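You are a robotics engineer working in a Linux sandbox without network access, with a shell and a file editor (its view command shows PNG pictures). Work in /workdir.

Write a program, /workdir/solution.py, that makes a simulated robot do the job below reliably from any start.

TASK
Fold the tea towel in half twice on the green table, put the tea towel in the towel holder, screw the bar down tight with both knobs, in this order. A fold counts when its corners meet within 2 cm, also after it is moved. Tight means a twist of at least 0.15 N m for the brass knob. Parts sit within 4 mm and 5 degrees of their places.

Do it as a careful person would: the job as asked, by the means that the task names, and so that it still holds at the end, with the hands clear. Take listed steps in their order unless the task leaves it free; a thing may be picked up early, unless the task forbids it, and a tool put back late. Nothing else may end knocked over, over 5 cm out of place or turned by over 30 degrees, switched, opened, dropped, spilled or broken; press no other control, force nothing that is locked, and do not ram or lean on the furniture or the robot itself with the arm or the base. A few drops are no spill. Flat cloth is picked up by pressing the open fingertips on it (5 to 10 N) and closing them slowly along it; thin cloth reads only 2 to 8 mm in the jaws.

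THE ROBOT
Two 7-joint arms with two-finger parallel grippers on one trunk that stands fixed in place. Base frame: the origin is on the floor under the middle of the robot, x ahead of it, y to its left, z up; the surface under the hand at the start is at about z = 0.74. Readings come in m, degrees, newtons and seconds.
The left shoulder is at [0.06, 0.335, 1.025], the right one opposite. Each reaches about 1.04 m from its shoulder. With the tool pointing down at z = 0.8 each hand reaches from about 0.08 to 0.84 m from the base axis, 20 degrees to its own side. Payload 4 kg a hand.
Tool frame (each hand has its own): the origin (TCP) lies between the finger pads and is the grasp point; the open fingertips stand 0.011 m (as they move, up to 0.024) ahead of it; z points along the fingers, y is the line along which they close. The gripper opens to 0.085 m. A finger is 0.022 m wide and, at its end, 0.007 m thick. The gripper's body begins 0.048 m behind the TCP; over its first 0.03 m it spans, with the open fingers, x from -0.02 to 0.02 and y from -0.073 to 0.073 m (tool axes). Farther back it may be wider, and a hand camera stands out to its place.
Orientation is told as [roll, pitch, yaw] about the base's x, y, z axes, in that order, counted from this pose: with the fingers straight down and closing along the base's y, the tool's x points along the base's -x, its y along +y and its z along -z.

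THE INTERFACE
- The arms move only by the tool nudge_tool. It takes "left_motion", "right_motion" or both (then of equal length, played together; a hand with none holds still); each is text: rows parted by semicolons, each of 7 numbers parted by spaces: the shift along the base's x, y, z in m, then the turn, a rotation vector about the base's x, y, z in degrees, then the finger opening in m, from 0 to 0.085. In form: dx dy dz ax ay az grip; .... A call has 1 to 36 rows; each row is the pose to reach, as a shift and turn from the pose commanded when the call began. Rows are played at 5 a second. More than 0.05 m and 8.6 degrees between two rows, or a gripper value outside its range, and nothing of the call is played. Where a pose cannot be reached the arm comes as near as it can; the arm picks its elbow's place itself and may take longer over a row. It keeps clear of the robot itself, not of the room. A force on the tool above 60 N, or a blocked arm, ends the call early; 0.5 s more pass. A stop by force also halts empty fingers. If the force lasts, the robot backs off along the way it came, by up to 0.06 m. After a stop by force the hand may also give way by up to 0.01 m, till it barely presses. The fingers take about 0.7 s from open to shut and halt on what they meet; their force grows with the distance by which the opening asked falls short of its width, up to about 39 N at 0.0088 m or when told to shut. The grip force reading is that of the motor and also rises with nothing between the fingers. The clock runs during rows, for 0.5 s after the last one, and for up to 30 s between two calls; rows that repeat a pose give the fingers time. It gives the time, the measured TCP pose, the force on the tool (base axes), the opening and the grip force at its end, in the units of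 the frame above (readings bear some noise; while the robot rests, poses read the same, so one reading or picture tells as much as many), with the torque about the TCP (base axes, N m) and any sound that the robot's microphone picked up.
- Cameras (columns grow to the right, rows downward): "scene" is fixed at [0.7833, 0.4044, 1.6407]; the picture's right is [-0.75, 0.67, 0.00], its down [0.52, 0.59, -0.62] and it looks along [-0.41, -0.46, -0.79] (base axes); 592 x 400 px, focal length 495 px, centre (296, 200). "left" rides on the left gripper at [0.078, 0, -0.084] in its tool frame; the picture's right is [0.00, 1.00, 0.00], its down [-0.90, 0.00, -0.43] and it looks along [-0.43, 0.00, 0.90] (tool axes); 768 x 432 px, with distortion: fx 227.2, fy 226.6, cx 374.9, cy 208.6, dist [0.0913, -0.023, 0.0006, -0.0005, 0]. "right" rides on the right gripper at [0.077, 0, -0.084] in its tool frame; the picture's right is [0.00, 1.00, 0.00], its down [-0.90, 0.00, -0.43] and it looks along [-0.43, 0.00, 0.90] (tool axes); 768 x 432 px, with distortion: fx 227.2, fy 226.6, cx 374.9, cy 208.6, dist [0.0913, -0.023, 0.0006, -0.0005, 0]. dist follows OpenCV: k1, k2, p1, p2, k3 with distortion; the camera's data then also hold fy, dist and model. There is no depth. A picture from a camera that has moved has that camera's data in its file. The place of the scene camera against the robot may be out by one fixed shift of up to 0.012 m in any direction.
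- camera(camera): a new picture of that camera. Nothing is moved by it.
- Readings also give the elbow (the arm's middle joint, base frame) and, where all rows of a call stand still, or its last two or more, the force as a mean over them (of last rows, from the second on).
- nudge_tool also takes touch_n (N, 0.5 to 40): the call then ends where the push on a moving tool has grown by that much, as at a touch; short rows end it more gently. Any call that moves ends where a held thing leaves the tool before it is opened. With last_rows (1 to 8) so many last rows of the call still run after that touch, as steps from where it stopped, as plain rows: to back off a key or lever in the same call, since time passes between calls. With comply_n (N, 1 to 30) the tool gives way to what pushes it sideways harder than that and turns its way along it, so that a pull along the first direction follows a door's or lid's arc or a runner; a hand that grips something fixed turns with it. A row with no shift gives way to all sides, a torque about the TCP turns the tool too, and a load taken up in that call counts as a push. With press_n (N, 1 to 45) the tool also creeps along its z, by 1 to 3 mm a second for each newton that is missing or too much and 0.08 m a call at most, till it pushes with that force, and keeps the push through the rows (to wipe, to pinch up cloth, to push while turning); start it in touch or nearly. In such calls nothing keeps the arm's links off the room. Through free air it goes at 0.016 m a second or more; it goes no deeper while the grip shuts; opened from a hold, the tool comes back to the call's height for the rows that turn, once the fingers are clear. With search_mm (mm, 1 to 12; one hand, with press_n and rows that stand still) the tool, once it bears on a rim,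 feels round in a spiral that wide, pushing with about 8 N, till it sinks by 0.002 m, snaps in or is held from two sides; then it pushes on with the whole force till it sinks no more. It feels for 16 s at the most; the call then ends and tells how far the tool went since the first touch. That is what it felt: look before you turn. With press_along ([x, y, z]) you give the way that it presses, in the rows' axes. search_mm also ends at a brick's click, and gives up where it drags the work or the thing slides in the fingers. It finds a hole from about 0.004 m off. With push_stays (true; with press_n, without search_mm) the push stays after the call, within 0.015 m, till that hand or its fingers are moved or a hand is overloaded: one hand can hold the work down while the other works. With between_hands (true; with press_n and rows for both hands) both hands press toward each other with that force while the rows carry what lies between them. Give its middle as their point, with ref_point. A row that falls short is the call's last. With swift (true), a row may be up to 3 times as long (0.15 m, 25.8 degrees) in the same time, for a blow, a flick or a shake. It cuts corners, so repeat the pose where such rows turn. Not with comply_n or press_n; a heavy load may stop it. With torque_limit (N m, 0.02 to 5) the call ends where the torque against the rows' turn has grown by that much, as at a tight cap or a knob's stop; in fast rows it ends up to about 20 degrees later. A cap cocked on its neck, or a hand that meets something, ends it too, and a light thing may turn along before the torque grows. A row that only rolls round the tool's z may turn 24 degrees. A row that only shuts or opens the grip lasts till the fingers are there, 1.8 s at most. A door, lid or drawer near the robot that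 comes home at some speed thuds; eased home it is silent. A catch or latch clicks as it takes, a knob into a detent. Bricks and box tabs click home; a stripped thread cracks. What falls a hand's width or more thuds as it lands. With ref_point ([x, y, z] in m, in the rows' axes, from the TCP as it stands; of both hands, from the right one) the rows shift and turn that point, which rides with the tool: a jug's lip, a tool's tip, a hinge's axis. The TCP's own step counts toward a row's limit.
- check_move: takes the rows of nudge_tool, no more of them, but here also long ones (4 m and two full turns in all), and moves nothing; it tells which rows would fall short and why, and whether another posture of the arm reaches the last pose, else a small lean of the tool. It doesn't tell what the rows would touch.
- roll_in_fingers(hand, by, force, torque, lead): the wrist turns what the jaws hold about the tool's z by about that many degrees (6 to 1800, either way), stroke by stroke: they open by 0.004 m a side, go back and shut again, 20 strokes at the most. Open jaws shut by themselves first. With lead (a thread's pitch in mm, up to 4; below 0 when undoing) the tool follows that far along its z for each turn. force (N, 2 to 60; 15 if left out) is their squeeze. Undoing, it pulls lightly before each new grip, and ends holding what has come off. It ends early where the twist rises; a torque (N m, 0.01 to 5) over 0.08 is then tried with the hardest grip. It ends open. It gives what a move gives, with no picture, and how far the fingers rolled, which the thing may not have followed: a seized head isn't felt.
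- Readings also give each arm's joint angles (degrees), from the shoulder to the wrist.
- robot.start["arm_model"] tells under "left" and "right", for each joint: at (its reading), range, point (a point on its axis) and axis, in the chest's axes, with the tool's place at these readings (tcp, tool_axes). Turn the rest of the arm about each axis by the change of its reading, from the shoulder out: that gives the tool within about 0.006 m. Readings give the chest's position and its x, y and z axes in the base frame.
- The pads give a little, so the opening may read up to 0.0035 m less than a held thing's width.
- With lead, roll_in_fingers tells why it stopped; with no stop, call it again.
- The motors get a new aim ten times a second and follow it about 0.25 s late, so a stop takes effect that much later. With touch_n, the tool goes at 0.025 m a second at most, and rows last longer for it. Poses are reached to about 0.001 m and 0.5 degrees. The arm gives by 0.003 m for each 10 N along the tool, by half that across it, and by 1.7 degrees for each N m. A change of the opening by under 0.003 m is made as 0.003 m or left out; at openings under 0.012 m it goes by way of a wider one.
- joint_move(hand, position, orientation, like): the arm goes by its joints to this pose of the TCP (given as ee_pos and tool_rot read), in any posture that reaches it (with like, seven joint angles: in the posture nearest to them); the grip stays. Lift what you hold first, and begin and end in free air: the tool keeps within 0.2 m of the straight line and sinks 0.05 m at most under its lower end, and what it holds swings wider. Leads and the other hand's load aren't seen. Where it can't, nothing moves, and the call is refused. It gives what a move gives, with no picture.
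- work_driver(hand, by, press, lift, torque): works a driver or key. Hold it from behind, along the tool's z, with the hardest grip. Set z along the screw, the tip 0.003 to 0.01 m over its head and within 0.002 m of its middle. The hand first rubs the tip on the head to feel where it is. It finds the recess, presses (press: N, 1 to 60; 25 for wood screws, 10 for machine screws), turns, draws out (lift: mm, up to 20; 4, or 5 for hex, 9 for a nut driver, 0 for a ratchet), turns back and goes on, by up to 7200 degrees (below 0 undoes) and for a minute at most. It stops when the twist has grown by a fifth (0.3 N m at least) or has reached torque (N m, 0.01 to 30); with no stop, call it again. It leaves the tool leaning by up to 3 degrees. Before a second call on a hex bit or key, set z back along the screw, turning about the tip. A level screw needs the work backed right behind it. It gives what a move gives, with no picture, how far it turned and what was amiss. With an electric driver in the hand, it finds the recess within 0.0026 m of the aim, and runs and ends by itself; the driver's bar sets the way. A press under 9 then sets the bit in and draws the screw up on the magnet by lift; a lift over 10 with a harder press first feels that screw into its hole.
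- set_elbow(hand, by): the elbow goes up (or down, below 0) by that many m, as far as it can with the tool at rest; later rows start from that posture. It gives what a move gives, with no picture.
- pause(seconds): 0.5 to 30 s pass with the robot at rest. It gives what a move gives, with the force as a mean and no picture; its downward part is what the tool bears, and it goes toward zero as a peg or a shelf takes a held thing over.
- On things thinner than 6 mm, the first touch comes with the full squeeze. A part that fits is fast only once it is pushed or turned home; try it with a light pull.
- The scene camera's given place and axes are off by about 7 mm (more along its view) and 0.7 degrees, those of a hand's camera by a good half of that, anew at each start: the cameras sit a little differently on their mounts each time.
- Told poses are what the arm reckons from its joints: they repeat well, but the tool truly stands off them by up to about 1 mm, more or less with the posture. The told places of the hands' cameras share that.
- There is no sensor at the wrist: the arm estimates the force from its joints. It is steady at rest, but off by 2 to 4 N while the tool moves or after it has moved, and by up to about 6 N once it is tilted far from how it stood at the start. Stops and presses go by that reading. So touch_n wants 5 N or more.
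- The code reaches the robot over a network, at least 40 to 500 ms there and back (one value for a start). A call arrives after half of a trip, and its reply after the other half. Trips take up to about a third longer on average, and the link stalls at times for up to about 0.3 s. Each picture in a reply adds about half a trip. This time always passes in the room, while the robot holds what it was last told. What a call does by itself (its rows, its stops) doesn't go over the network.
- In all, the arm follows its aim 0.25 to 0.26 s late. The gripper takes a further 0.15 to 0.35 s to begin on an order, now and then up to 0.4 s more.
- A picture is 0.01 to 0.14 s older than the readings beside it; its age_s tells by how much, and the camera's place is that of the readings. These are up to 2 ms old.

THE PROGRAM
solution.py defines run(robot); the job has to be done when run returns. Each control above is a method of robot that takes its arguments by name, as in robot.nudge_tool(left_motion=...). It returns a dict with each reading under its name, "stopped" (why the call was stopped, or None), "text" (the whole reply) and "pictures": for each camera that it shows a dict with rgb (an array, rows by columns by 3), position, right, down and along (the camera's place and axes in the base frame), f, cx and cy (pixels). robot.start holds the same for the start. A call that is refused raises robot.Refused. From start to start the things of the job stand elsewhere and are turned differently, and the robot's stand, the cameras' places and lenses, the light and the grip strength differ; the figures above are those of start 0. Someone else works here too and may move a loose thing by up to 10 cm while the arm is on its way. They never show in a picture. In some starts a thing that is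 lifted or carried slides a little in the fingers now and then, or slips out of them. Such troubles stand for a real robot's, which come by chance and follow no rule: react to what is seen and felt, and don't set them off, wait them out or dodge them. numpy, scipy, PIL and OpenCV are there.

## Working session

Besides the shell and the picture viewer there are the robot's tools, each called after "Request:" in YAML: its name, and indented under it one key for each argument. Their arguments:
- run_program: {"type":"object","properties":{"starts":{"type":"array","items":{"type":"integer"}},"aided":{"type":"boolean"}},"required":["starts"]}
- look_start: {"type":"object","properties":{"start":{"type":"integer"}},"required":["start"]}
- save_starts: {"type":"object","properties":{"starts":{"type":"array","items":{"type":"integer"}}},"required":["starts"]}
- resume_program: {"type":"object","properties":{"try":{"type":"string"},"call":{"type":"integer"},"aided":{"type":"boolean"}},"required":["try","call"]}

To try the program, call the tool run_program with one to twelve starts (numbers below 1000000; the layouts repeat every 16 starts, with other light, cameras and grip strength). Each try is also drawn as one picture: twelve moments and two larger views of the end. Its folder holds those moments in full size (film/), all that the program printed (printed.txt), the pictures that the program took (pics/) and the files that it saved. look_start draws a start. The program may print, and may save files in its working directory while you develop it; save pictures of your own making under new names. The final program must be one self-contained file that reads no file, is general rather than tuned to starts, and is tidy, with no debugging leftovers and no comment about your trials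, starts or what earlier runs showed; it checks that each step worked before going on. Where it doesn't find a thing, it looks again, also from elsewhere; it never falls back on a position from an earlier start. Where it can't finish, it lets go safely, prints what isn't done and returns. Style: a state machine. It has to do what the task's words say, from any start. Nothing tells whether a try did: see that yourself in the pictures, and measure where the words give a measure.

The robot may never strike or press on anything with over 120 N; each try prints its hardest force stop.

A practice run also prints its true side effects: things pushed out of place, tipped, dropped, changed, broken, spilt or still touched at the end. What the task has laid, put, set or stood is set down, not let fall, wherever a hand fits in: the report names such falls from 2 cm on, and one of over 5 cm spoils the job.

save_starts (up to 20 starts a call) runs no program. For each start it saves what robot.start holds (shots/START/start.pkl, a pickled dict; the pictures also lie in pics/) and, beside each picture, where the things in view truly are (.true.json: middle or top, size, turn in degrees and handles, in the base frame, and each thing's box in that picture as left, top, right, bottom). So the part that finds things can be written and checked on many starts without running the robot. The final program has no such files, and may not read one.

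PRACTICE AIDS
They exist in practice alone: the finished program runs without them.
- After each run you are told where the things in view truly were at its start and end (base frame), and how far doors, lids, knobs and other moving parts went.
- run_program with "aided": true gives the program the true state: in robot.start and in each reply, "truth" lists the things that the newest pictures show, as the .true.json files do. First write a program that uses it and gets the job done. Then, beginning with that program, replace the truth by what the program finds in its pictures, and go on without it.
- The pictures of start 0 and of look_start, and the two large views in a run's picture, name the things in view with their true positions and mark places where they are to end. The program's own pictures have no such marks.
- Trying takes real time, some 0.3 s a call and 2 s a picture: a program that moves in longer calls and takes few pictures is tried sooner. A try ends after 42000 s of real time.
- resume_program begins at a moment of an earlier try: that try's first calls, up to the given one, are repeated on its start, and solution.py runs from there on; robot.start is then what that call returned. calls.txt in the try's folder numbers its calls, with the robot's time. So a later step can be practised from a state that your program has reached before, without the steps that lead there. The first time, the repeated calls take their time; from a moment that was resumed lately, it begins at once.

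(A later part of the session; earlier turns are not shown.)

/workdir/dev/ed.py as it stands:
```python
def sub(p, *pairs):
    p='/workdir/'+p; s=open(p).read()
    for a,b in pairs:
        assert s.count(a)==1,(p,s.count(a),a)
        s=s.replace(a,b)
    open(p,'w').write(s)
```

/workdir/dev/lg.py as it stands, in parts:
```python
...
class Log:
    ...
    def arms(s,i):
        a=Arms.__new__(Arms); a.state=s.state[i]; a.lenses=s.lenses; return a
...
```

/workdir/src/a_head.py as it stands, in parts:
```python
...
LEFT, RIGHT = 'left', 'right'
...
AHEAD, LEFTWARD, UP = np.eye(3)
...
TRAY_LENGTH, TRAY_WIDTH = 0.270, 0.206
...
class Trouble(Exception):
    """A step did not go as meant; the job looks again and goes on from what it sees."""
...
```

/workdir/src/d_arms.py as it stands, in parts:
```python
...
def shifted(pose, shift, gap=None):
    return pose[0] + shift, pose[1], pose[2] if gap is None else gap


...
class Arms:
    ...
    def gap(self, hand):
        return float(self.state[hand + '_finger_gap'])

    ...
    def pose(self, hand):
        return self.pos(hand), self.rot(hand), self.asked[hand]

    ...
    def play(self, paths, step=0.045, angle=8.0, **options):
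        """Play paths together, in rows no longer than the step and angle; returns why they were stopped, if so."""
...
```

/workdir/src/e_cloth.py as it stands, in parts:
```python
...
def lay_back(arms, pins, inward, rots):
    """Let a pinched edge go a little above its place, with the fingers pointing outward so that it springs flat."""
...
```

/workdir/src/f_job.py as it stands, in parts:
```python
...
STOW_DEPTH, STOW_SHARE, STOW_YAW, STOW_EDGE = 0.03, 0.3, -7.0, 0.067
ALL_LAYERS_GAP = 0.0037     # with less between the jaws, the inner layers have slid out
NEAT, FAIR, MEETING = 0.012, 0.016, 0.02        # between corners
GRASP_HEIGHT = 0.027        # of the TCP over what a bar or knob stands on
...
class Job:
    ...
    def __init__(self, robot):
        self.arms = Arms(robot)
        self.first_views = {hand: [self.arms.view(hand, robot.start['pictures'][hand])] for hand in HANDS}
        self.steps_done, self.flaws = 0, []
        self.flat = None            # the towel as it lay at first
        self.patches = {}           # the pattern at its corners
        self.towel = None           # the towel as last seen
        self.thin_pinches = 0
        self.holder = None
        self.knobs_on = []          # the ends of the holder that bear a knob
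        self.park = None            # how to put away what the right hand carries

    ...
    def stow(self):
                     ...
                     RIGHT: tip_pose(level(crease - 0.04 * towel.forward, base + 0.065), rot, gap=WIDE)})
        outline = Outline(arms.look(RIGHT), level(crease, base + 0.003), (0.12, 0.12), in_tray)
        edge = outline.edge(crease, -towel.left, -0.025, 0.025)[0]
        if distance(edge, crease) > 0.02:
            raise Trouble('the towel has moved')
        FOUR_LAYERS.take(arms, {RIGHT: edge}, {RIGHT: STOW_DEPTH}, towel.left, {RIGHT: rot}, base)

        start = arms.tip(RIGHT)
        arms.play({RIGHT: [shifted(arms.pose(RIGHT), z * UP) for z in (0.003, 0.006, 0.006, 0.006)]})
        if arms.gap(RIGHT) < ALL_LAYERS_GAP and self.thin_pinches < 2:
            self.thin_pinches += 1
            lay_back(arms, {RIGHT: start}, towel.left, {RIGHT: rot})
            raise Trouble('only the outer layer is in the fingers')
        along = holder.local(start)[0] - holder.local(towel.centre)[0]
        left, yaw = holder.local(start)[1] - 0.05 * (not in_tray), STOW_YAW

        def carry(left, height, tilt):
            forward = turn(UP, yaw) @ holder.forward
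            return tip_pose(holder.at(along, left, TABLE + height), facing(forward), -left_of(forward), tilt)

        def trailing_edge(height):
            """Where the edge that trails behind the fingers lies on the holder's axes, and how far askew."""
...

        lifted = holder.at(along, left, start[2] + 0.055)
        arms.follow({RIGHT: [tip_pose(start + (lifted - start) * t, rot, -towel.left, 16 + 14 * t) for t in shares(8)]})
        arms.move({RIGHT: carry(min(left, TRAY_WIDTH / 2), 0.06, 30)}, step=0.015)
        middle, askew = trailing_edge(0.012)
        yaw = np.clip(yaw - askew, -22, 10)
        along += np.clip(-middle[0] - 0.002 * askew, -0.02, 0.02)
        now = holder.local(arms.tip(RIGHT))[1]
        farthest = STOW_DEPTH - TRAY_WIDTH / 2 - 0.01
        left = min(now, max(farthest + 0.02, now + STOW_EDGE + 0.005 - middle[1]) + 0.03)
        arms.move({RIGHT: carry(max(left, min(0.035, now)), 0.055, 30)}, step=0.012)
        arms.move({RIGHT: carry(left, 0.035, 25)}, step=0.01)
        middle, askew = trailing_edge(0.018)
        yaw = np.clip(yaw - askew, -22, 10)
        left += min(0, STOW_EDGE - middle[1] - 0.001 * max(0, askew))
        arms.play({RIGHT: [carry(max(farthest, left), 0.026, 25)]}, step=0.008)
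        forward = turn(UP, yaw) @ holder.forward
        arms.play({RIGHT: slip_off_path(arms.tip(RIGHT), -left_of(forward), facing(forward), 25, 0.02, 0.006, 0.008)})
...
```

```bash
cd /workdir; cat src/a_head.py src/d_arms.py src/e_cloth.py
```

```text
"""Fold the tea towel twice, put it in the holder and screw the bar down with both knobs."""
from contextlib import suppress
from itertools import combinations

import cv2
import numpy as np
from scipy import ndimage
from scipy.optimize import least_squares
from scipy.spatial import cKDTree
from scipy.spatial.transform import Rotation
from scipy.stats import theilslopes

LEFT, RIGHT = 'left', 'right'
HANDS = (LEFT, RIGHT)
SIDE = {LEFT: 1, RIGHT: -1}
AHEAD, LEFTWARD, UP = np.eye(3)
TOOL_DOWN = np.diag([-1.0, 1.0, -1.0])
WIDE = 0.085                # full opening of the jaws
TIP = 0.024                 # the shut fingertips stand this far ahead of the TCP
SHOULDER = {hand: np.array([0.06, 0.335 * SIDE[hand], 1.025]) for hand in HANDS}
ARM, HAND = 0.725, 0.31     # from the shoulder to the wrist short of full stretch, and from there to the TCP
TABLE = 0.74

# The make of the parts, in m; heights count from the table.
HOLDER_LENGTH, HOLDER_WIDTH = 0.298, 0.218
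TRAY_LENGTH, TRAY_WIDTH = 0.270, 0.206
TRAY_FLOOR, END_WALL, STUD_TOP = 0.008, 0.038, 0.065
STUD_SPAN = 0.284
BAR_LENGTH, BAR_WIDTH, BAR_HEIGHT = 0.306, 0.022, 0.016
KNOB_WIDTH, KNOB_HEIGHT = 0.024, 0.018
KNOB_RIMS = (0.0088, 0.0), (0.0118, 0.005), (0.0118, 0.0165), (0.0103, 0.018)     # radius and height
KNOB_TILTS = 0, 60, 90      # it stands, leans on its neck or lies on its side
THREAD_LEAD_MM = 1.0


class Trouble(Exception):
    """A step did not go as meant; the job looks again and goes on from what it sees."""


# ---------------------------------------------------------------- geometry

def unit(vector):
    return np.asarray(vector, float) / np.linalg.norm(vector)


def level(point, z=0.0):
    """The point with its height replaced."""
    return np.array([point[0], point[1], z], float)


def distance(a, b):
    """Distance seen from above."""
    return float(np.hypot(a[0] - b[0], a[1] - b[1]))


def left_of(direction):
    return np.cross(UP, direction)


def heading(direction):
    return float(np.degrees(np.arctan2(direction[1], direction[0])))


def wrapped(degrees):
    return (degrees + 180) % 360 - 180


def turn(axis, degrees):
    return Rotation.from_rotvec(unit(axis) * degrees, degrees=True).as_matrix()


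def facing(direction):
    """Fingers down, closing across this direction, with the camera on that side."""
    return turn(UP, 180 + heading(direction)) @ TOOL_DOWN


def lean(rot, toward, degrees):
    """The orientation with the wrist leaning toward a level direction."""
    return turn(left_of(toward), degrees) @ rot


def reach(gap):
    """How far the fingertips stand ahead of the TCP at this opening."""
    return 0.0571 * np.sqrt(1 - ((gap / 2 - 0.0049) / 0.0571) ** 2) - 0.0329


def shares(count):
    """Equal steps from just after 0 up to 1."""
    return np.arange(1, count + 1) / count


def disc(radius):
    size = 2 * int(round(radius)) + 1
    return cv2.getStructuringElement(cv2.MORPH_ELLIPSE, (size, size))


def morph(mask, operation, radius):
    return cv2.morphologyEx(mask.astype(np.uint8), operation, disc(radius)) > 0


# ---------------------------------------------------------------- the arms
# A pose is (place of the TCP, orientation, opening); a path is a list of poses.

def tip_pose(tip, rot, toward=AHEAD, tilt=0.0, gap=0.0):
    """The pose that has the shut fingertips at a point and the wrist leaning one way."""
    rot = lean(rot, toward, tilt)
    return tip - TIP * rot[:, 2], rot, gap


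def eye_pose(point, height, direction=AHEAD):
    """The pose that has the camera straight over a point and the TCP at a height over the table."""
    return level(point - 0.078 * direction, TABLE + height), facing(direction), WIDE


def shifted(pose, shift, gap=None):
    return pose[0] + shift, pose[1], pose[2] if gap is None else gap


def overreach(hand, pose):
    """How far the wrist would be beyond its easy reach, and the level direction back to the shoulder."""
    arm = pose[0] - HAND * pose[1][:, 2] - SHOULDER[hand]
    return max(0.0, np.hypot(*arm[:2]) - np.sqrt(ARM ** 2 - arm[2] ** 2)), -unit(level(arm))


def drawn_in(hand, pose):
    """The pose, shifted toward the shoulder until it is in easy reach."""
    beyond, back = overreach(hand, pose)
    return shifted(pose, beyond * back)


def lean_needed(hand, pose):
    """The lean toward the shoulder, in degrees, that brings the pose into easy reach."""
    return float(np.degrees(np.arcsin(min(0.6, overreach(hand, pose)[0] / HAND))))


def turn_between(first, second):
    return Rotation.from_matrix(second @ first.T).as_rotvec(degrees=True)


class Arms:
    """Moves the hands and takes pictures with them."""
    CLEAR_HEIGHT = TABLE + 0.11

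    def __init__(self, robot):
        self.robot, self.state = robot, robot.start
        self.asked = {hand: min(WIDE, self.gap(hand)) for hand in HANDS}
        self.lenses = {hand: Lens() for hand in HANDS}

    def pos(self, hand):
        return np.array(self.state[hand + '_ee_pos'], float)

    def rot(self, hand):
        return Rotation.from_euler('xyz', self.state[hand + '_tool_rot'], degrees=True).as_matrix() @ TOOL_DOWN

    def gap(self, hand):
        return float(self.state[hand + '_finger_gap'])

    def tip(self, hand):
        return self.pos(hand) + TIP * self.rot(hand)[:, 2]

    def pose(self, hand):
        return self.pos(hand), self.rot(hand), self.asked[hand]

    def holds(self, hand):
        return self.asked[hand] == 0 and self.gap(hand) > 0.0012

    def play(self, paths, step=0.045, angle=8.0, **options):
        """Play paths together, in rows no longer than the step and angle; returns why they were stopped, if so."""
        rows = {hand: [self.pose(hand)] for hand in paths}
        for index in range(max(map(len, paths.values()))):
            legs = {hand: (rows[hand][-1], path[min(index, len(path) - 1)]) for hand, path in paths.items()}
            count = max(max(np.linalg.norm(b[0] - a[0]) / step, np.linalg.norm(turn_between(a[1], b[1])) / angle, 1)
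                        for a, b in legs.values())
            for hand, (a, b) in legs.items():
                rows[hand] += [(a[0] + t * (b[0] - a[0]),
                                Rotation.from_rotvec(t * turn_between(a[1], b[1]), degrees=True).as_matrix() @ a[1],
                                a[2] + t * (b[2] - a[2])) for t in shares(int(np.ceil(count)))]
        for first in range(1, max(map(len, rows.values())), 36):
            motions = {hand + '_motion': self.as_text(hand, rows[hand][first:first + 36]) for hand in paths}
            self.state = self.robot.nudge_tool(**motions, **options)
            self.asked.update({hand: rows[hand][first:first + 36][-1][2] for hand in paths})
            if self.state['stopped']:
                return self.state['stopped']
        return None

    def as_text(self, hand, rows):
        pos, rot = self.pos(hand), self.rot(hand)
        return '; '.join(' '.join(f'{value:.5f}' for value in (*(p - pos), *turn_between(rot, r), np.clip(g, 0, WIDE)))
                         for p, r, g in rows)

    def follow(self, paths, **options):
        """Play paths that must reach their ends."""
        stopped = self.play(paths, **options)
        if stopped:
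            raise Trouble(stopped)
        for hand, path in paths.items():
            if np.linalg.norm(self.pos(hand) - path[-1][0]) > 0.012:
                raise Trouble(f'the {hand} hand fell short of its aim')

    def move(self, poses, **options):
        self.follow({hand: [pose] for hand, pose in poses.items()}, **options)

    def rise(self, hands, height=CLEAR_HEIGHT):
        """Lift these hands straight up; one that was pressing gets only part of the way at first."""
        for go in (self.play, self.follow):
            low = {hand: [drawn_in(hand, shifted(self.pose(hand), UP * (height - self.pos(hand)[2])))]
                   for hand in hands if self.pos(hand)[2] < height - 0.006}
            stopped = low and go(low, step=0.03)
            if stopped:
                raise Trouble(stopped)

    def roll(self, hand, direction):
        """Roll a hand about its fingers to face a direction, by way of the joints so that the elbow stays up."""
        pos, now = self.pos(hand), self.rot(hand)
        by = wrapped(heading(direction) - heading(now[:, 0]))
        if abs(by) > 30 or abs(self.state[hand + '_joint angles'][6]) > 160:
            bearing = heading(pos - SHOULDER[hand])
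            posture = [-SIDE[hand] * bearing, 35, 0, 80, 0, 65, -SIDE[hand] * wrapped(heading(direction) - bearing)]
            angles = Rotation.from_matrix(turn(now[:, 2], -by) @ now @ TOOL_DOWN).as_euler('xyz', degrees=True)
            self.state = self.robot.joint_move(hand=hand, position=pos.tolist(), orientation=angles.tolist(), like=posture)

    def travel(self, poses):
        """Go to these poses over the top of everything on the table; a hand that holds a thing keeps it."""
        self.rise([hand for hand, pose in poses.items() if distance(self.pos(hand), pose[0]) > 0.04])
        sideways = self.pos(LEFT)[1] - self.pos(RIGHT)[1]
        if len(poses) == 2 and distance(self.pos(LEFT), self.pos(RIGHT)) < 0.22 and sideways < 0.18:
            self.move({hand: shifted(self.pose(hand), SIDE[hand] * (0.2 - sideways) / 2 * LEFTWARD) for hand in HANDS})
        paths = {}
        for hand, pose in poses.items():
            self.roll(hand, pose[1][:, 0])
            pose = shifted(pose, 0, 0.0) if self.holds(hand) else pose
            above = min(self.CLEAR_HEIGHT, self.pos(hand)[2]) - pose[0][2]
            paths[hand] = [drawn_in(hand, shifted(pose, UP * above)), pose] if above > 0.005 else [pose]
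        self.follow(paths)

    def lower(self, poses, force=7):
        """Go gently to these poses; returns whether a hand met something on the way."""
        stopped = self.play({hand: [pose] for hand, pose in poses.items()}, step=0.005, touch_n=force)
        if stopped and 'left the tool' in stopped:
            raise Trouble(stopped)
        return bool(stopped)

    def press(self, hands, force, rows=7, **options):
        return self.play({hand: [self.pose(hand)] * rows for hand in hands}, press_n=force, **options)

    def jaws(self, hand, *gaps):
        return self.play({hand: [shifted(self.pose(hand), 0, gap) for gap in gaps]})

    def screw(self, hand, way, **options):
        """Turn what is between the jaws on (way 1) or off (-1) by up to five turns; returns what is told."""
        self.state = self.robot.roll_in_fingers(hand=hand, by=1800 * way, lead=THREAD_LEAD_MM * way, **options)
        self.asked[hand] = self.gap(hand)
        return self.state['text']

    def view(self, hand, picture):
        hulls = [hull for h in HANDS for hull in hand_hulls(self.pos(h), self.rot(h), self.gap(h))]
        return View(picture, self.lenses[hand], hulls)

    def rest(self):
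        self.state = self.robot.pause(seconds=0.5)

    def look(self, *hands):
        """Pictures from these hands, once the arms have come to rest."""
        self.rest()
        return [self.view(hand, self.robot.camera(camera=hand)['pictures'][hand]) for hand in hands]

    def seek(self, what, find, poses):
        """Look from these poses, then from around them, until `find` makes something of the views."""
        views, why = [], f'{what} cannot be found'
        for shift in (0, 0, 0), (-0.08, 0, 0.02), (0, 0.06, 0.04), (0.05, -0.05, 0.03), (0, 0, 0.07):
            try:
                self.travel({hand: drawn_in(hand, shifted(pose, np.array(shift))) for hand, pose in poses.items()})
                views = self.look(*poses) + views
                found = find(views)
                if found is not None:
                    return found
            except Trouble as trouble:
                why = str(trouble)
        raise Trouble(why)


# ---------------------------------------------------------------- handling cloth

class Pinch:
    """A way to take cloth at an edge: the inner fingertip pins it, the outer one sweeps the edge up against it."""

    def __init__(self, thickness, force, most_lean, spare, least_gap):
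        self.thickness, self.force, self.most_lean = thickness, force, most_lean
        self.spare, self.least_gap = spare, least_gap

    def pose(self, pin, inward, rot, gap):
        """The pose with the inner fingertip at the pin and the outer one beside the cloth, lower by its thickness."""
        tilt = min(self.most_lean, np.degrees(np.arcsin(min(1, self.thickness / (gap + 0.007)))))
        rot = lean(rot, -inward, tilt)
        outward = -rot[:, 1] * np.sign(rot[:, 1] @ inward)
        return pin + outward * gap / 2 - rot[:, 2] * reach(gap), rot, gap

    def sweep(self, arms, hand, inward, rot, gaps):
        """Poses for these openings that keep the inner fingertip where it is."""
        pos, now = arms.pos(hand), arms.rot(hand)
        start = self.pose(0, inward, rot, gaps[0])
        poses = [self.pose(0, inward, rot, max(gap, 0.006)) for gap in gaps[1:]]
        return [(pos + p - start[0], r @ start[1].T @ now, g) for p, r, g in poses]

    def take(self, arms, edges, depths, inward, rots, base=TABLE):
        """Pinch the cloth, each hand at a depth inside its point of the edge."""
        starts = {hand: self.pose(level(edge + depths[hand] * inward, base + self.thickness), inward, rots[hand],
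                                  depths[hand] + self.spare) for hand, edge in edges.items()}
        arms.move({hand: shifted(pose, 0.025 * UP) for hand, pose in starts.items()}, step=0.03)
        if arms.lower({hand: shifted(pose, 0.003 * UP) for hand, pose in starts.items()}, force=9):
            if any(arms.pos(hand)[2] > pose[0][2] + 0.009 for hand, pose in starts.items()):
                raise Trouble('something lies under the fingers')
        arms.press(edges, self.force)
        gaps = {hand: pose[2] for hand, pose in starts.items()}
        for _ in range(3):
            count = max(2, round(max(gaps.values()) / 0.004))
            paths = {}
            for hand, gap in gaps.items():
                # The jaws answer later than the arm, so their orders run ahead of it.
                steps = np.arange(2 * count + 4)
                sweep = self.sweep(arms, hand, inward, rots[hand], gap * np.maximum(1 - steps / 2 / count, 0))
                orders = gap * np.maximum(1 - (steps[1:] // 2 + 1) / count, 0)
                paths[hand] = [shifted(pose, 0, order) for pose, order in zip(sweep, orders)]
            stopped = arms.play(paths)
            gaps = {hand: arms.gap(hand) for hand in edges}
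            if not stopped:
                break
        if not all(self.least_gap < gap < 0.018 for gap in gaps.values()):
            lay_back(arms, {hand: arms.tip(hand) for hand in edges}, inward, rots)
            raise Trouble('the fingers did not get the cloth')


def lay_back(arms, pins, inward, rots):
    """Let a pinched edge go a little above its place, with the fingers pointing outward so that it springs flat."""
    def poses(gap, back=0.0):
        return {hand: [tip_pose(pin + (0.02 + back) * UP + (back - 0.006) * inward, rots[hand], inward, 25, gap)]
                for hand, pin in pins.items()}

    arms.play(poses(0.0), step=0.012)
    for gap, back in (0.05, 0.0), (0.05, 0.0), (0.05, 0.05):
        arms.play(poses(gap, back), step=0.02)
    arms.play({hand: [tip_pose(pin + 0.09 * UP + 0.044 * inward, rots[hand], gap=0.05)] for hand, pin in pins.items()})


def lay_path(start, end, toward, rot, tilt, count):
    """Bring a held edge forward and down, the wrist leaning ahead more and more."""
    forward = (end - start) @ toward * toward
    return [tip_pose(start + (end - start - forward) * t + forward * (1 - (1 - t) ** 1.25), rot, toward, tilt * t)
            for t in shares(count)]


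def slip_off_path(tip, toward, rot, tilt, gap, sweep, rise):
    """Open a little, slide the lower finger out from under the edge and come upright."""
    def height(opening, angle):
        return UP * opening / 2 * np.sin(np.radians(angle))

    path = [tip_pose(tip + height(g, tilt), rot, toward, tilt, g) for g in (0.012, 0.018, gap, gap)]
    path += [tip_pose(tip + toward * sweep * t + UP * rise * t + height(gap, tilt * (1 - t)),
                      rot, toward, tilt * (1 - t), gap) for t in shares(6)]
    return path + [tip_pose(tip + toward * sweep + UP * z, rot, gap=gap) for z in (0.015, 0.04, 0.07, 0.1)]


def brush_off_path(tip, toward, rot, tilt, gap=0.034):
    """Open with the lower finger at rest; the upper one then passes low ahead and tips the rolled edge over."""
    back = UP * np.sin(np.radians(tilt)) - toward * np.cos(np.radians(tilt))
    path = [tip_pose(tip + back * (g - 0.006) / 2, rot, toward, tilt, g) for g in (0.014, 0.022, gap, gap, gap)]
    opened, end = tip + back * (gap - 0.006) / 2, tip + 0.045 * toward + 0.008 * UP
    path += [tip_pose(opened + (end - opened) * t, rot, toward, tilt * max(0, 1 - 1.6 * t), gap) for t in shares(8)]
    return path + [tip_pose(end + UP * z, rot, gap=gap) for z in (0.015, 0.04, 0.07, 0.1)]
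```

```bash
cd /workdir; python3 - <<'E'
exec(open('/workdir/dev/ed.py').read())
sub('src/f_job.py',
("ALL_LAYERS_GAP = 0.0037     # with less between the jaws, the inner layers have slid out\n",""),
("        self.thin_pinches = 0\n",""),
("""        arms.play({RIGHT: [shifted(arms.pose(RIGHT), z * UP) for z in (0.003, 0.006, 0.006, 0.006)]})
        if arms.gap(RIGHT) < ALL_LAYERS_GAP and self.thin_pinches < 2:
            self.thin_pinches += 1
            lay_back(arms, {RIGHT: start}, towel.left, {RIGHT: rot})
            raise Trouble('only the outer layer is in the fingers')
""",""),
("farthest = STOW_DEPTH - TRAY_WIDTH / 2 - 0.01\n","farthest = STOW_DEPTH - TRAY_WIDTH / 2 - 0.015\n"),
("max(farthest + 0.02, now","max(farthest + 0.025, now"),
)
E
dev/build.sh; cat dev/build.sh; sed -n 195,250p src/f_job.py; time python3 dev/mock.py 2>&1 | tail -20
```

```text
1610 solution.py
#!/bin/bash
# build.sh            -> clean program;   build.sh x1.py -> program + wrapper + experiment
cd /workdir
if [ -z "$1" ]; then cat src/[a-f]_*.py > solution.py; else cat src/[a-f]_*.py dev/wrap.py dev/$1 > solution.py; fi
python3 -c "import ast;ast.parse(open('/workdir/solution.py').read())" && wc -l solution.py
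        return self.check_towel

    def stow(self):
        """Take the folded towel at its crease and draw it over the holder's side wall into the tray."""
        arms, towel, holder = self.arms, self.towel, self.holder
        crease = towel.near[RIGHT] + STOW_SHARE * (towel.far[RIGHT] - towel.near[RIGHT])
        in_tray = holder.local(crease)[1] < TRAY_WIDTH / 2
        base, rot = TABLE + TRAY_FLOOR * in_tray, facing(towel.forward)
        arms.travel({LEFT: eye_pose(level(crease) + 0.06 * AHEAD + 0.38 * LEFTWARD, 0.24),
                     RIGHT: tip_pose(level(crease - 0.04 * towel.forward, base + 0.065), rot, gap=WIDE)})
        outline = Outline(arms.look(RIGHT), level(crease, base + 0.003), (0.12, 0.12), in_tray)
        edge = outline.edge(crease, -towel.left, -0.025, 0.025)[0]
        if distance(edge, crease) > 0.02:
            raise Trouble('the towel has moved')
        FOUR_LAYERS.take(arms, {RIGHT: edge}, {RIGHT: STOW_DEPTH}, towel.left, {RIGHT: rot}, base)

        start = arms.tip(RIGHT)
        along = holder.local(start)[0] - holder.local(towel.centre)[0]
        left, yaw = holder.local(start)[1] - 0.05 * (not in_tray), STOW_YAW

        def carry(left, height, tilt):
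            forward = turn(UP, yaw) @ holder.forward
            return tip_pose(holder.at(along, left, TABLE + height), facing(forward), -left_of(forward), tilt)

        def trailing_edge(height):
            """Where the edge that trails behind the fingers lies on the holder's axes, and how far askew."""
            def find(views):
                outline = Outline(views, level(expected, TABLE + height), (0.2, 0.12))
                forward = outline.forward()
                return Part(*[outline.corner(end * forward, left_of(forward)) for end in (-1, 1)])

            expected = holder.at(0, holder.local(arms.tip(RIGHT))[1] + towel.width - STOW_DEPTH)
            found = arms.seek('the edge of the towel', find,
                              {LEFT: eye_pose(expected + 0.05 * AHEAD + 0.07 * LEFTWARD, 0.24)})
            return holder.local(found.centre), heading(found.forward) - heading(holder.forward)

        lifted = holder.at(along, left, start[2] + 0.055)
        arms.follow({RIGHT: [tip_pose(start + (lifted - start) * t, rot, -towel.left, 16 + 14 * t) for t in shares(8)]})
        arms.move({RIGHT: carry(min(left, TRAY_WIDTH / 2), 0.06, 30)}, step=0.015)
        middle, askew = trailing_edge(0.012)
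        yaw = np.clip(yaw - askew, -22, 10)
        along += np.clip(-middle[0] - 0.002 * askew, -0.02, 0.02)
        now = holder.local(arms.tip(RIGHT))[1]
        farthest = STOW_DEPTH - TRAY_WIDTH / 2 - 0.015
        left = min(now, max(farthest + 0.025, now + STOW_EDGE + 0.005 - middle[1]) + 0.03)
        arms.move({RIGHT: carry(max(left, min(0.035, now)), 0.055, 30)}, step=0.012)
        arms.move({RIGHT: carry(left, 0.035, 25)}, step=0.01)
        middle, askew = trailing_edge(0.018)
        yaw = np.clip(yaw - askew, -22, 10)
        left += min(0, STOW_EDGE - middle[1] - 0.001 * max(0, askew))
        arms.play({RIGHT: [carry(max(farthest, left), 0.026, 25)]}, step=0.008)
        forward = turn(UP, yaw) @ holder.forward
        arms.play({RIGHT: slip_off_path(arms.tip(RIGHT), -left_of(forward), facing(forward), 25, 0.02, 0.006, 0.008)})
        return self.check_stowed

    def check_stowed(self):
>> clear_way t=17 cpu=10
>> fold_once t=17 cpu=11
>> check_towel t=43 cpu=15
After step 1 the left corners are 1 mm apart.
After step 1 the right corners are 1 mm apart.
>> clear_way t=54 cpu=20
>> fold_twice t=54 cpu=20
>> check_towel t=84 cpu=25
After step 2 the left corners are 1 mm apart.
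>> clear_way t=97 cpu=29
>> stow t=106 cpu=33
>> check_stowed t=140 cpu=36
After step 3 the left corners are 1 mm apart.
>> lay_bar t=158 cpu=41
>> set_knob t=199 cpu=49
>> tighten_knob t=247 cpu=59
>> set_knob t=463 cpu=59
>> tighten_knob t=509 cpu=69
The job is done.
END t 732.5999999999977 calls 267 [ 0.51491 -0.26479  0.778  ] [array([ 0.37316   , -0.26469   ,  0.79400063]), array([ 0.65719, -0.26469,  0.794  ])] [ 0.51466 -0.27114] 2
real	0m38.035s
user	1m8.089s
sys	0m0.818s
```

Request:
run_program:
  starts: [200,201,202,203,204,205,206,207,208,209,210,211]

```text
start 200: the program ran to its end; ended at 849 s after 273 calls; force stops 0; side effects: none; picture: runs/046_start200/film.png
truly, at the start (base frame, m): tea towel middle [0.585, 0.08, 0.741], its own corners [[0.802, -0.075, 0.741], [0.804, 0.236, 0.741], [0.366, 0.237, 0.741], [0.367, -0.077, 0.742]], 99% lying open; green table top [0.675, 0.29, 0.74], turned 90.0 degrees; towel holder top [0.515, -0.265, 0.748], turned -180.0 degrees; holder bar middle [0.523, -0.123, 0.748], turned -177.0 degrees; brass knob middle [0.709, -0.113, 0.749], turned 72.0 degrees; brass knob middle [0.7, -0.247, 0.749], turned 90.0 degrees; towel holder middle [0.515, -0.265, 0.772], turned -180.0 degrees
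truly, at the end (base frame, m): tea towel middle [0.513, -0.264, 0.752], its own corners [[0.615, -0.193, 0.755], [0.61, -0.184, 0.749], [0.612, -0.184, 0.751], [0.617, -0.183, 0.754]], 26% lying open; green table top [0.675, 0.29, 0.74], turned 90.0 degrees; towel holder top [0.515, -0.265, 0.748], turned 180.0 degrees; holder bar middle [0.516, -0.266, 0.786], turned 180.0 degrees; brass knob middle [0.373, -0.265, 0.803], turned -160.0 degrees; brass knob middle [0.657, -0.266, 0.803], turned -4.0 degrees; towel holder middle [0.515, -0.265, 0.772], turned 180.0 degrees; yellow t-shirt middle [0.601, 0.53, 0.742], its own corners (two of the hem, then the upper outer ends) [[0.37, 0.363, 0.742], [0.37, 0.696, 0.742], [0.716, 0.782, 0.743], [0.716, 0.278, 0.743]], the middle of its top edge [0.804, 0.53, 0.742], 100% lying open
After step 1 the left corners are 1 mm apart.
After step 1 the right corners are 4 mm apart.
After step 2 the left corners are 10 mm apart.
After step 3 the left corners are 8 mm apart.
The job is done.

start 201: the program ran to its end; ended at 908 s after 271 calls; force stops 0; side effects: none; picture: runs/046_start201/film.png
truly, at the start (base frame, m): tea towel middle [0.585, 0.08, 0.741], its own corners [[0.802, -0.074, 0.741], [0.804, 0.237, 0.741], [0.366, 0.238, 0.741], [0.367, -0.077, 0.742]], 99% lying open; green table top [0.675, 0.29, 0.74], turned 90.0 degrees; towel holder top [0.515, -0.265, 0.748], turned -180.0 degrees; holder bar middle [0.51, -0.115, 0.748], turned 176.0 degrees; brass knob middle [0.697, -0.125, 0.749], turned 91.0 degrees; brass knob middle [0.704, -0.26, 0.749], turned 120.0 degrees; towel holder middle [0.515, -0.265, 0.772], turned -180.0 degrees
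truly, at the end (base frame, m): tea towel middle [0.51, -0.264, 0.752], its own corners [[0.611, -0.191, 0.754], [0.603, -0.179, 0.749], [0.605, -0.179, 0.751], [0.609, -0.18, 0.754]], 25% lying open; towel holder top [0.515, -0.265, 0.748], turned 180.0 degrees; holder bar middle [0.514, -0.265, 0.786], turned 180.0 degrees; brass knob middle [0.373, -0.265, 0.803], turned -122.0 degrees; brass knob middle [0.657, -0.265, 0.803], turned 24.0 degrees; towel holder middle [0.515, -0.265, 0.772], turned 180.0 degrees; yellow t-shirt middle [0.601, 0.53, 0.742], its own corners (two of the hem, then the upper outer ends) [[0.369, 0.364, 0.742], [0.369, 0.697, 0.742], [0.716, 0.783, 0.743], [0.716, 0.278, 0.743]], the middle of its top edge [0.804, 0.53, 0.742], 100% lying open
After step 1 the left corners are 1 mm apart.
After step 1 the right corners are 6 mm apart.
After step 2 the left corners are 10 mm apart.
After step 3 the left corners are 11 mm apart.
The job is done.

start 202: the program ran to its end; ended at 962 s after 314 calls; force stops 0; side effects: none; picture: runs/046_start202/film.png
truly, at the start (base frame, m): tea towel middle [0.585, 0.08, 0.741], its own corners [[0.802, -0.074, 0.741], [0.804, 0.237, 0.741], [0.366, 0.238, 0.741], [0.367, -0.077, 0.742]], 99% lying open; green table top [0.675, 0.29, 0.74], turned 90.0 degrees; towel holder top [0.515, -0.265, 0.748], turned -180.0 degrees; holder bar middle [0.52, -0.095, 0.748], turned 179.0 degrees; brass knob middle [0.736, -0.152, 0.749], turned 123.0 degrees; brass knob middle [0.731, -0.215, 0.749], turned 84.0 degrees; towel holder middle [0.515, -0.265, 0.772], turned -180.0 degrees
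truly, at the end (base frame, m): tea towel middle [0.513, -0.258, 0.756], its own corners [[0.618, -0.188, 0.753], [0.611, -0.187, 0.749], [0.613, -0.183, 0.751], [0.617, -0.183, 0.752]], 24% lying open; towel holder top [0.515, -0.265, 0.748], turned 180.0 degrees; holder bar middle [0.516, -0.266, 0.786], turned 180.0 degrees; brass knob middle [0.373, -0.265, 0.803], turned 11.0 degrees; brass knob middle [0.657, -0.265, 0.803], turned -22.0 degrees; towel holder middle [0.515, -0.265, 0.772], turned 180.0 degrees; yellow t-shirt middle [0.601, 0.53, 0.742], its own corners (two of the hem, then the upper outer ends) [[0.369, 0.364, 0.742], [0.369, 0.697, 0.742], [0.716, 0.783, 0.743], [0.716, 0.278, 0.743]], the middle of its top edge [0.804, 0.53, 0.742], 100% lying open
After step 1 the left corners are 2 mm apart.
After step 1 the right corners are 7 mm apart.
After step 2 the left corners are 8 mm apart.
After step 3 the left corners are 6 mm apart.
lay_bar: stopped in row 3 (right hand): the held thing left the tool; the commanded pose is now the measured one
The job is done.

start 203: the program ran to its end; ended at 959 s after 278 calls; force stops 0; side effects: none; picture: runs/046_start203/film.png
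truly, at the start (base frame, m): tea towel middle [0.585, 0.08, 0.741], its own corners [[0.802, -0.074, 0.741], [0.804, 0.237, 0.741], [0.366, 0.238, 0.741], [0.367, -0.077, 0.742]], 99% lying open; green table top [0.675, 0.29, 0.74], turned 90.0 degrees; towel holder top [0.515, -0.265, 0.748], turned -180.0 degrees; holder bar middle [0.497, -0.119, 0.748], turned 176.0 degrees; brass knob middle [0.702, -0.129, 0.749], turned 77.0 degrees; brass knob middle [0.727, -0.228, 0.749], turned 67.0 degrees; towel holder middle [0.515, -0.265, 0.772], turned -180.0 degrees
truly, at the end (base frame, m): tea towel middle [0.512, -0.262, 0.751], its own corners [[0.616, -0.192, 0.755], [0.611, -0.185, 0.749], [0.613, -0.184, 0.751], [0.619, -0.185, 0.754]], 27% lying open; green table top [0.675, 0.29, 0.74], turned 90.0 degrees; towel holder top [0.515, -0.266, 0.748], turned 180.0 degrees; holder bar middle [0.516, -0.267, 0.786], turned 180.0 degrees; brass knob middle [0.373, -0.266, 0.803], turned -21.0 degrees; brass knob middle [0.657, -0.266, 0.803], turned -25.0 degrees; towel holder middle [0.515, -0.266, 0.772], turned 180.0 degrees; yellow t-shirt middle [0.601, 0.53, 0.742], its own corners (two of the hem, then the upper outer ends) [[0.369, 0.364, 0.742], [0.369, 0.697, 0.742], [0.716, 0.783, 0.743], [0.716, 0.278, 0.743]], the middle of its top edge [0.804, 0.53, 0.742], 100% lying open
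After step 1 the left corners are 1 mm apart.
After step 1 the right corners are 9 mm apart.
After step 2 the left corners are 12 mm apart.
After step 3 the left corners are 7 mm apart.
The job is done.

start 204: the program ran to its end; ended at 914 s after 309 calls; force stops 0; side effects: none; picture: runs/046_start204/film.png
truly, at the start (base frame, m): tea towel middle [0.585, 0.08, 0.741], its own corners [[0.802, -0.074, 0.741], [0.804, 0.237, 0.741], [0.366, 0.238, 0.741], [0.367, -0.077, 0.742]], 99% lying open; green table top [0.675, 0.29, 0.74], turned 90.0 degrees; towel holder top [0.515, -0.265, 0.748], turned -180.0 degrees; holder bar middle [0.508, -0.101, 0.748], turned 177.0 degrees; brass knob middle [0.73, -0.153, 0.749], turned 124.0 degrees; brass knob middle [0.77, -0.226, 0.749], turned 124.0 degrees; towel holder middle [0.515, -0.265, 0.772], turned -180.0 degrees
truly, at the end (base frame, m): tea towel middle [0.513, -0.264, 0.752], its own corners [[0.614, -0.191, 0.765], [0.604, -0.18, 0.749], [0.606, -0.18, 0.751], [0.613, -0.182, 0.755]], 26% lying open; green table top [0.675, 0.29, 0.74], turned 90.0 degrees; towel holder top [0.515, -0.266, 0.748], turned 180.0 degrees; holder bar middle [0.514, -0.267, 0.786], turned 180.0 degrees; brass knob middle [0.373, -0.266, 0.803], turned 25.0 degrees; brass knob middle [0.657, -0.266, 0.803], turned 29.0 degrees; towel holder middle [0.515, -0.266, 0.772], turned 180.0 degrees; yellow t-shirt middle [0.601, 0.53, 0.742], its own corners (two of the hem, then the upper outer ends) [[0.369, 0.364, 0.742], [0.369, 0.697, 0.742], [0.716, 0.783, 0.743], [0.716, 0.278, 0.743]], the middle of its top edge [0.804, 0.53, 0.742], 100% lying open
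After step 1 the left corners are 1 mm apart.
After step 1 the right corners are 4 mm apart.
After step 2 the left corners are 10 mm apart.
After step 3 the left corners are 9 mm apart.
The job is done.

start 205: the program ran to its end; ended at 970 s after 344 calls; force stops 0; side effects: none; picture: runs/046_start205/film.png
truly, at the start (base frame, m): tea towel middle [0.585, 0.08, 0.741], its own corners [[0.802, -0.074, 0.741], [0.804, 0.237, 0.741], [0.366, 0.238, 0.741], [0.367, -0.077, 0.742]], 99% lying open; green table top [0.675, 0.29, 0.74], turned 90.0 degrees; towel holder top [0.515, -0.265, 0.748], turned -180.0 degrees; holder bar middle [0.52, -0.109, 0.748], turned 175.0 degrees; brass knob middle [0.758, -0.139, 0.749], turned 71.0 degrees; brass knob middle [0.704, -0.208, 0.749], turned 121.0 degrees; towel holder middle [0.515, -0.265, 0.772], turned -180.0 degrees
truly, at the end (base frame, m): tea towel middle [0.512, -0.265, 0.752], its own corners [[0.611, -0.191, 0.755], [0.607, -0.183, 0.749], [0.609, -0.182, 0.751], [0.612, -0.182, 0.754]], 26% lying open; towel holder top [0.515, -0.265, 0.748], turned 180.0 degrees; holder bar middle [0.514, -0.265, 0.786], turned -180.0 degrees; brass knob middle [0.373, -0.265, 0.803], turned -25.0 degrees; brass knob middle [0.657, -0.265, 0.803], turned 25.0 degrees; towel holder middle [0.515, -0.265, 0.772], turned 180.0 degrees; yellow t-shirt middle [0.601, 0.53, 0.742], its own corners (two of the hem, then the upper outer ends) [[0.369, 0.364, 0.742], [0.369, 0.697, 0.742], [0.716, 0.783, 0.743], [0.716, 0.278, 0.743]], the middle of its top edge [0.804, 0.53, 0.742], 100% lying open
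After step 1 the left corners are 1 mm apart.
After step 1 the right corners are 3 mm apart.
After step 2 the left corners are 9 mm apart.
After step 3 the left corners are 8 mm apart.
set_knob: the knob has moved
set_knob: the fingers met something on the way down
The job is done.

start 206: the program ran to its end; ended at 1045 s after 311 calls; force stops 0; side effects: none; picture: runs/046_start206/film.png
truly, at the start (base frame, m): tea towel middle [0.585, 0.08, 0.741], its own corners [[0.802, -0.074, 0.741], [0.804, 0.237, 0.741], [0.366, 0.238, 0.741], [0.367, -0.077, 0.742]], 99% lying open; green table top [0.675, 0.29, 0.74], turned 90.0 degrees; towel holder top [0.515, -0.265, 0.748], turned -180.0 degrees; holder bar middle [0.544, -0.099, 0.748], turned -178.0 degrees; brass knob middle [0.76, -0.169, 0.749], turned 74.0 degrees; brass knob middle [0.716, -0.17, 0.749], turned 83.0 degrees; towel holder middle [0.515, -0.265, 0.772], turned -180.0 degrees
truly, at the end (base frame, m): tea towel middle [0.538, -0.259, 0.754], its own corners [[0.65, -0.234, 0.758], [0.62, -0.183, 0.749], [0.645, -0.182, 0.749], [0.651, -0.187, 0.749]], 28% lying open; green table top [0.675, 0.29, 0.74], turned 90.0 degrees; towel holder top [0.516, -0.264, 0.748], turned 180.0 degrees; holder bar middle [0.515, -0.265, 0.786], turned 180.0 degrees; brass knob middle [0.658, -0.265, 0.803], turned -25.0 degrees; brass knob middle [0.374, -0.263, 0.803], turned -155.0 degrees; towel holder middle [0.516, -0.264, 0.772], turned 180.0 degrees; yellow t-shirt middle [0.601, 0.53, 0.742], its own corners (two of the hem, then the upper outer ends) [[0.369, 0.364, 0.742], [0.369, 0.697, 0.742], [0.716, 0.783, 0.743], [0.716, 0.278, 0.743]], the middle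 of its top edge [0.804, 0.53, 0.742], 100% lying open
After step 1 the left corners are 2 mm apart.
After step 1 the right corners are 10 mm apart.
After step 2 the left corners are 10 mm apart.
After step 3 the left corners are 12 mm apart.
The job is done.

start 207: the program ran to its end; ended at 979 s after 280 calls; force stops 0; side effects: none; picture: runs/046_start207/film.png
truly, at the start (base frame, m): tea towel middle [0.585, 0.08, 0.741], its own corners [[0.802, -0.074, 0.741], [0.804, 0.237, 0.741], [0.366, 0.238, 0.741], [0.367, -0.077, 0.742]], 99% lying open; green table top [0.675, 0.29, 0.74], turned 90.0 degrees; towel holder top [0.515, -0.265, 0.748], turned -180.0 degrees; holder bar middle [0.524, -0.109, 0.748], turned 174.0 degrees; brass knob middle [0.712, -0.113, 0.749], turned 101.0 degrees; brass knob middle [0.736, -0.234, 0.749], turned 87.0 degrees; towel holder middle [0.515, -0.265, 0.772], turned -180.0 degrees
truly, at the end (base frame, m): tea towel middle [0.514, -0.265, 0.753], its own corners [[0.607, -0.187, 0.756], [0.601, -0.181, 0.749], [0.603, -0.18, 0.751], [0.605, -0.177, 0.756]], 26% lying open; green table top [0.675, 0.29, 0.74], turned 90.0 degrees; towel holder top [0.515, -0.265, 0.748], turned 180.0 degrees; holder bar middle [0.514, -0.265, 0.786], turned -180.0 degrees; brass knob middle [0.373, -0.265, 0.803], turned 12.0 degrees; brass knob middle [0.657, -0.265, 0.803], turned -10.0 degrees; towel holder middle [0.515, -0.265, 0.772], turned 180.0 degrees; yellow t-shirt middle [0.601, 0.53, 0.742], its own corners (two of the hem, then the upper outer ends) [[0.369, 0.364, 0.742], [0.369, 0.697, 0.742], [0.716, 0.783, 0.743], [0.716, 0.278, 0.743]], the middle of its top edge [0.804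, 0.53, 0.742], 100% lying open
After step 1 the left corners are 1 mm apart.
After step 1 the right corners are 3 mm apart.
After step 2 the left corners are 8 mm apart.
After step 3 the left corners are 8 mm apart.
The job is done.

start 208: the program ran to its end; ended at 1074 s after 355 calls; force stops 0; side effects: none; picture: runs/046_start208/film.png
truly, at the start (base frame, m): tea towel middle [0.585, 0.08, 0.741], its own corners [[0.802, -0.074, 0.741], [0.804, 0.237, 0.741], [0.366, 0.238, 0.741], [0.367, -0.077, 0.742]], 99% lying open; green table top [0.675, 0.29, 0.74], turned 90.0 degrees; towel holder top [0.515, -0.265, 0.748], turned -180.0 degrees; holder bar middle [0.5, -0.097, 0.748], turned -179.0 degrees; brass knob middle [0.718, -0.122, 0.749], turned 95.0 degrees; brass knob middle [0.749, -0.182, 0.749], turned 97.0 degrees; towel holder middle [0.515, -0.265, 0.772], turned -180.0 degrees
truly, at the end (base frame, m): tea towel middle [0.515, -0.264, 0.753], its own corners [[0.604, -0.187, 0.755], [0.599, -0.18, 0.749], [0.601, -0.179, 0.751], [0.603, -0.177, 0.754]], 24% lying open; towel holder top [0.515, -0.265, 0.748], turned -180.0 degrees; holder bar middle [0.517, -0.265, 0.786], turned 180.0 degrees; brass knob middle [0.373, -0.265, 0.803], turned -14.0 degrees; brass knob middle [0.657, -0.265, 0.803], turned 1.0 degrees; towel holder middle [0.515, -0.265, 0.772], turned -180.0 degrees; yellow t-shirt middle [0.601, 0.53, 0.742], its own corners (two of the hem, then the upper outer ends) [[0.369, 0.364, 0.742], [0.369, 0.697, 0.742], [0.716, 0.783, 0.743], [0.716, 0.278, 0.743]], the middle of its top edge [0.804, 0.53, 0.742], 100% lying open
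After step 1 the left corners are 1 mm apart.
After step 1 the right corners are 5 mm apart.
After step 2 the left corners are 11 mm apart.
After step 3 the left corners are 11 mm apart.
set_knob: the knob has moved
set_knob: the knob could not be taken squarely where it was
The job is done.

start 209: the program ran to its end; ended at 915 s after 277 calls; force stops 0; side effects: none; picture: runs/046_start209/film.png
truly, at the start (base frame, m): tea towel middle [0.585, 0.08, 0.741], its own corners [[0.802, -0.074, 0.741], [0.804, 0.237, 0.741], [0.366, 0.238, 0.741], [0.367, -0.077, 0.742]], 99% lying open; green table top [0.675, 0.29, 0.74], turned 90.0 degrees; towel holder top [0.515, -0.265, 0.748], turned -180.0 degrees; holder bar middle [0.517, -0.117, 0.748], turned 177.0 degrees; brass knob middle [0.743, -0.156, 0.749], turned 117.0 degrees; brass knob middle [0.714, -0.248, 0.749], turned 73.0 degrees; towel holder middle [0.515, -0.265, 0.772], turned -180.0 degrees
truly, at the end (base frame, m): tea towel middle [0.512, -0.267, 0.752], its own corners [[0.613, -0.192, 0.755], [0.607, -0.184, 0.749], [0.61, -0.184, 0.751], [0.614, -0.185, 0.754]], 27% lying open; green table top [0.675, 0.29, 0.74], turned 90.0 degrees; towel holder top [0.516, -0.266, 0.748], turned -180.0 degrees; holder bar middle [0.517, -0.266, 0.786], turned -180.0 degrees; brass knob middle [0.374, -0.267, 0.803], turned -13.0 degrees; brass knob middle [0.658, -0.265, 0.803], turned -24.0 degrees; towel holder middle [0.516, -0.266, 0.772], turned -180.0 degrees; yellow t-shirt middle [0.601, 0.53, 0.742], its own corners (two of the hem, then the upper outer ends) [[0.369, 0.364, 0.742], [0.369, 0.697, 0.742], [0.716, 0.783, 0.743], [0.716, 0.278, 0.743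]], the middle of its top edge [0.804, 0.53, 0.742], 100% lying open
After step 1 the left corners are 1 mm apart.
After step 1 the right corners are 3 mm apart.
After step 2 the left corners are 10 mm apart.
After step 3 the left corners are 7 mm apart.
The job is done.

start 210: the program ran to its end; ended at 901 s after 307 calls; force stops 0; side effects: none; picture: runs/046_start210/film.png
truly, at the start (base frame, m): tea towel middle [0.585, 0.08, 0.741], its own corners [[0.802, -0.074, 0.741], [0.804, 0.237, 0.741], [0.366, 0.238, 0.741], [0.367, -0.077, 0.742]], 99% lying open; green table top [0.675, 0.29, 0.74], turned 90.0 degrees; towel holder top [0.515, -0.265, 0.748], turned -180.0 degrees; holder bar middle [0.543, -0.095, 0.748], turned -180.0 degrees; brass knob middle [0.77, -0.172, 0.749], turned 67.0 degrees; brass knob middle [0.745, -0.125, 0.749], turned 75.0 degrees; towel holder middle [0.515, -0.265, 0.772], turned -180.0 degrees
truly, at the end (base frame, m): tea towel middle [0.513, -0.273, 0.752], its own corners [[0.597, -0.186, 0.757], [0.595, -0.179, 0.749], [0.599, -0.18, 0.751], [0.602, -0.18, 0.757]], 26% lying open; green table top [0.675, 0.29, 0.74], turned 90.0 degrees; towel holder top [0.516, -0.264, 0.748], turned -180.0 degrees; holder bar middle [0.516, -0.265, 0.786], turned -180.0 degrees; brass knob middle [0.658, -0.264, 0.803], turned -25.0 degrees; brass knob middle [0.374, -0.265, 0.803], turned -6.0 degrees; towel holder middle [0.516, -0.264, 0.772], turned -180.0 degrees; yellow t-shirt middle [0.601, 0.53, 0.742], its own corners (two of the hem, then the upper outer ends) [[0.369, 0.364, 0.742], [0.369, 0.697, 0.742], [0.716, 0.783, 0.743], [0.716, 0.278, 0.743]], the middle of its top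 edge [0.804, 0.53, 0.742], 100% lying open
After step 1 the left corners are 2 mm apart.
After step 1 the right corners are 2 mm apart.
After step 2 the left corners are 12 mm apart.
After step 3 the left corners are 10 mm apart.
The job is done.

start 211: the program ran to its end; ended at 1524 s after 944 calls; force stops 0; side effects: none; picture: runs/046_start211/film.png
truly, at the start (base frame, m): tea towel middle [0.585, 0.08, 0.741], its own corners [[0.802, -0.074, 0.741], [0.804, 0.237, 0.741], [0.366, 0.238, 0.741], [0.367, -0.077, 0.742]], 99% lying open; green table top [0.675, 0.29, 0.74], turned 90.0 degrees; towel holder top [0.515, -0.265, 0.748], turned -180.0 degrees; holder bar middle [0.512, -0.113, 0.748], turned 174.0 degrees; brass knob middle [0.746, -0.096, 0.749], turned 69.0 degrees; brass knob middle [0.712, -0.143, 0.749], turned 83.0 degrees; towel holder middle [0.515, -0.265, 0.772], turned -180.0 degrees
truly, at the end (base frame, m): tea towel middle [0.509, -0.264, 0.752], its own corners [[0.607, -0.188, 0.763], [0.598, -0.178, 0.749], [0.6, -0.178, 0.751], [0.605, -0.178, 0.755]], 26% lying open; towel holder top [0.515, -0.265, 0.748], turned 180.0 degrees; holder bar middle [0.515, -0.265, 0.786], turned -180.0 degrees; brass knob middle [0.882, -0.084, 0.751], turned 158.0 degrees; brass knob middle [0.373, -0.265, 0.803], turned -25.0 degrees; towel holder middle [0.515, -0.265, 0.772], turned 180.0 degrees; yellow t-shirt middle [0.601, 0.53, 0.742], its own corners (two of the hem, then the upper outer ends) [[0.369, 0.364, 0.742], [0.369, 0.697, 0.742], [0.716, 0.783, 0.743], [0.716, 0.278, 0.743]], the middle of its top edge [0.804, 0.53, 0.742], 100% lying open
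After step 1 the left corners are 1 mm apart.
After step 1 the right corners are 3 mm apart.
After step 2 the left corners are 10 mm apart.
After step 3 the left corners are 10 mm apart.
set_knob: the knob has moved
set_knob: the knob could not be taken squarely where it was
set_knob: the knob cannot be found
set_knob: the knob cannot be found
set_knob: the knob cannot be found
set_knob: the knob cannot be found
set_knob: the knob cannot be found
set_knob: the knob cannot be found
set_knob: the knob cannot be found
set_knob: the knob cannot be found
set_knob: the knob cannot be found
set_knob: the knob cannot be found
set_knob: the knob cannot be found
set_knob: the knob cannot be found
set_knob: the knob cannot be found
set_knob: the knob cannot be found
set_knob: the knob cannot be found
set_knob: the knob cannot be found
set_knob: the knob cannot be found
set_knob: the knob cannot be found
Not done: tighten the second knob
```

```bash
cd /workdir; ls runs/046_start206 runs/046_start206/pics | head -120; cat runs/046_start206/calls.txt | cut -c1-150 | head -5
```

```text
runs/046_start206:
calls.txt
film
film.png
pics
printed.txt
solution.py

runs/046_start206/pics:
000_left.json
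000_left.png
000_right.json
000_right.png
000_scene.json
000_scene.png
007_left.json
007_left.png
010_right.json
010_right.png
017_left.json
017_left.png
018_right.json
018_right.png
022_left.json
022_left.png
024_right.json
024_right.png
031_right.json
031_right.png
034_right.json
034_right.png
039_left.json
039_left.png
042_right.json
042_right.png
051_left.json
051_left.png
054_right.json
054_right.png
061_left.json
061_left.png
062_right.json
062_right.png
067_left.json
067_left.png
072_right.json
072_right.png
077_right.json
077_right.png
080_right.json
080_right.png
087_left.json
087_left.png
089_right.json
089_right.png
098_left.json
098_left.png
101_left.json
101_left.png
103_right.json
103_right.png
113_left.json
113_left.png
114_right.json
114_right.png
119_left.json
119_left.png
123_right.json
123_right.png
127_right.json
127_right.png
130_right.json
130_right.png
135_right.json
135_right.png
145_left.json
145_left.png
151_left.json
151_left.png
159_right.json
159_right.png
162_right.json
162_right.png
165_right.json
165_right.png
170_right.json
170_right.png
173_right.json
173_right.png
182_right.json
182_right.png
190_right.json
190_right.png
199_right.json
199_right.png
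204_right.json
204_right.png
207_right.json
207_right.png
210_right.json
210_right.png
213_right.json
213_right.png
216_right.json
216_right.png
223_left.json
223_left.png
231_left.json
231_left.png
247_right.json
247_right.png
250_right.json
250_right.png
253_right.json
253_right.png
257_right.json
257_right.png
260_right.json
260_right.png
264_right.json
1 9.5 s joint_move
2 18.4 s joint_move
3 21.3 s nudge_tool
4 22.7 s pause
5 23.2 s camera
```

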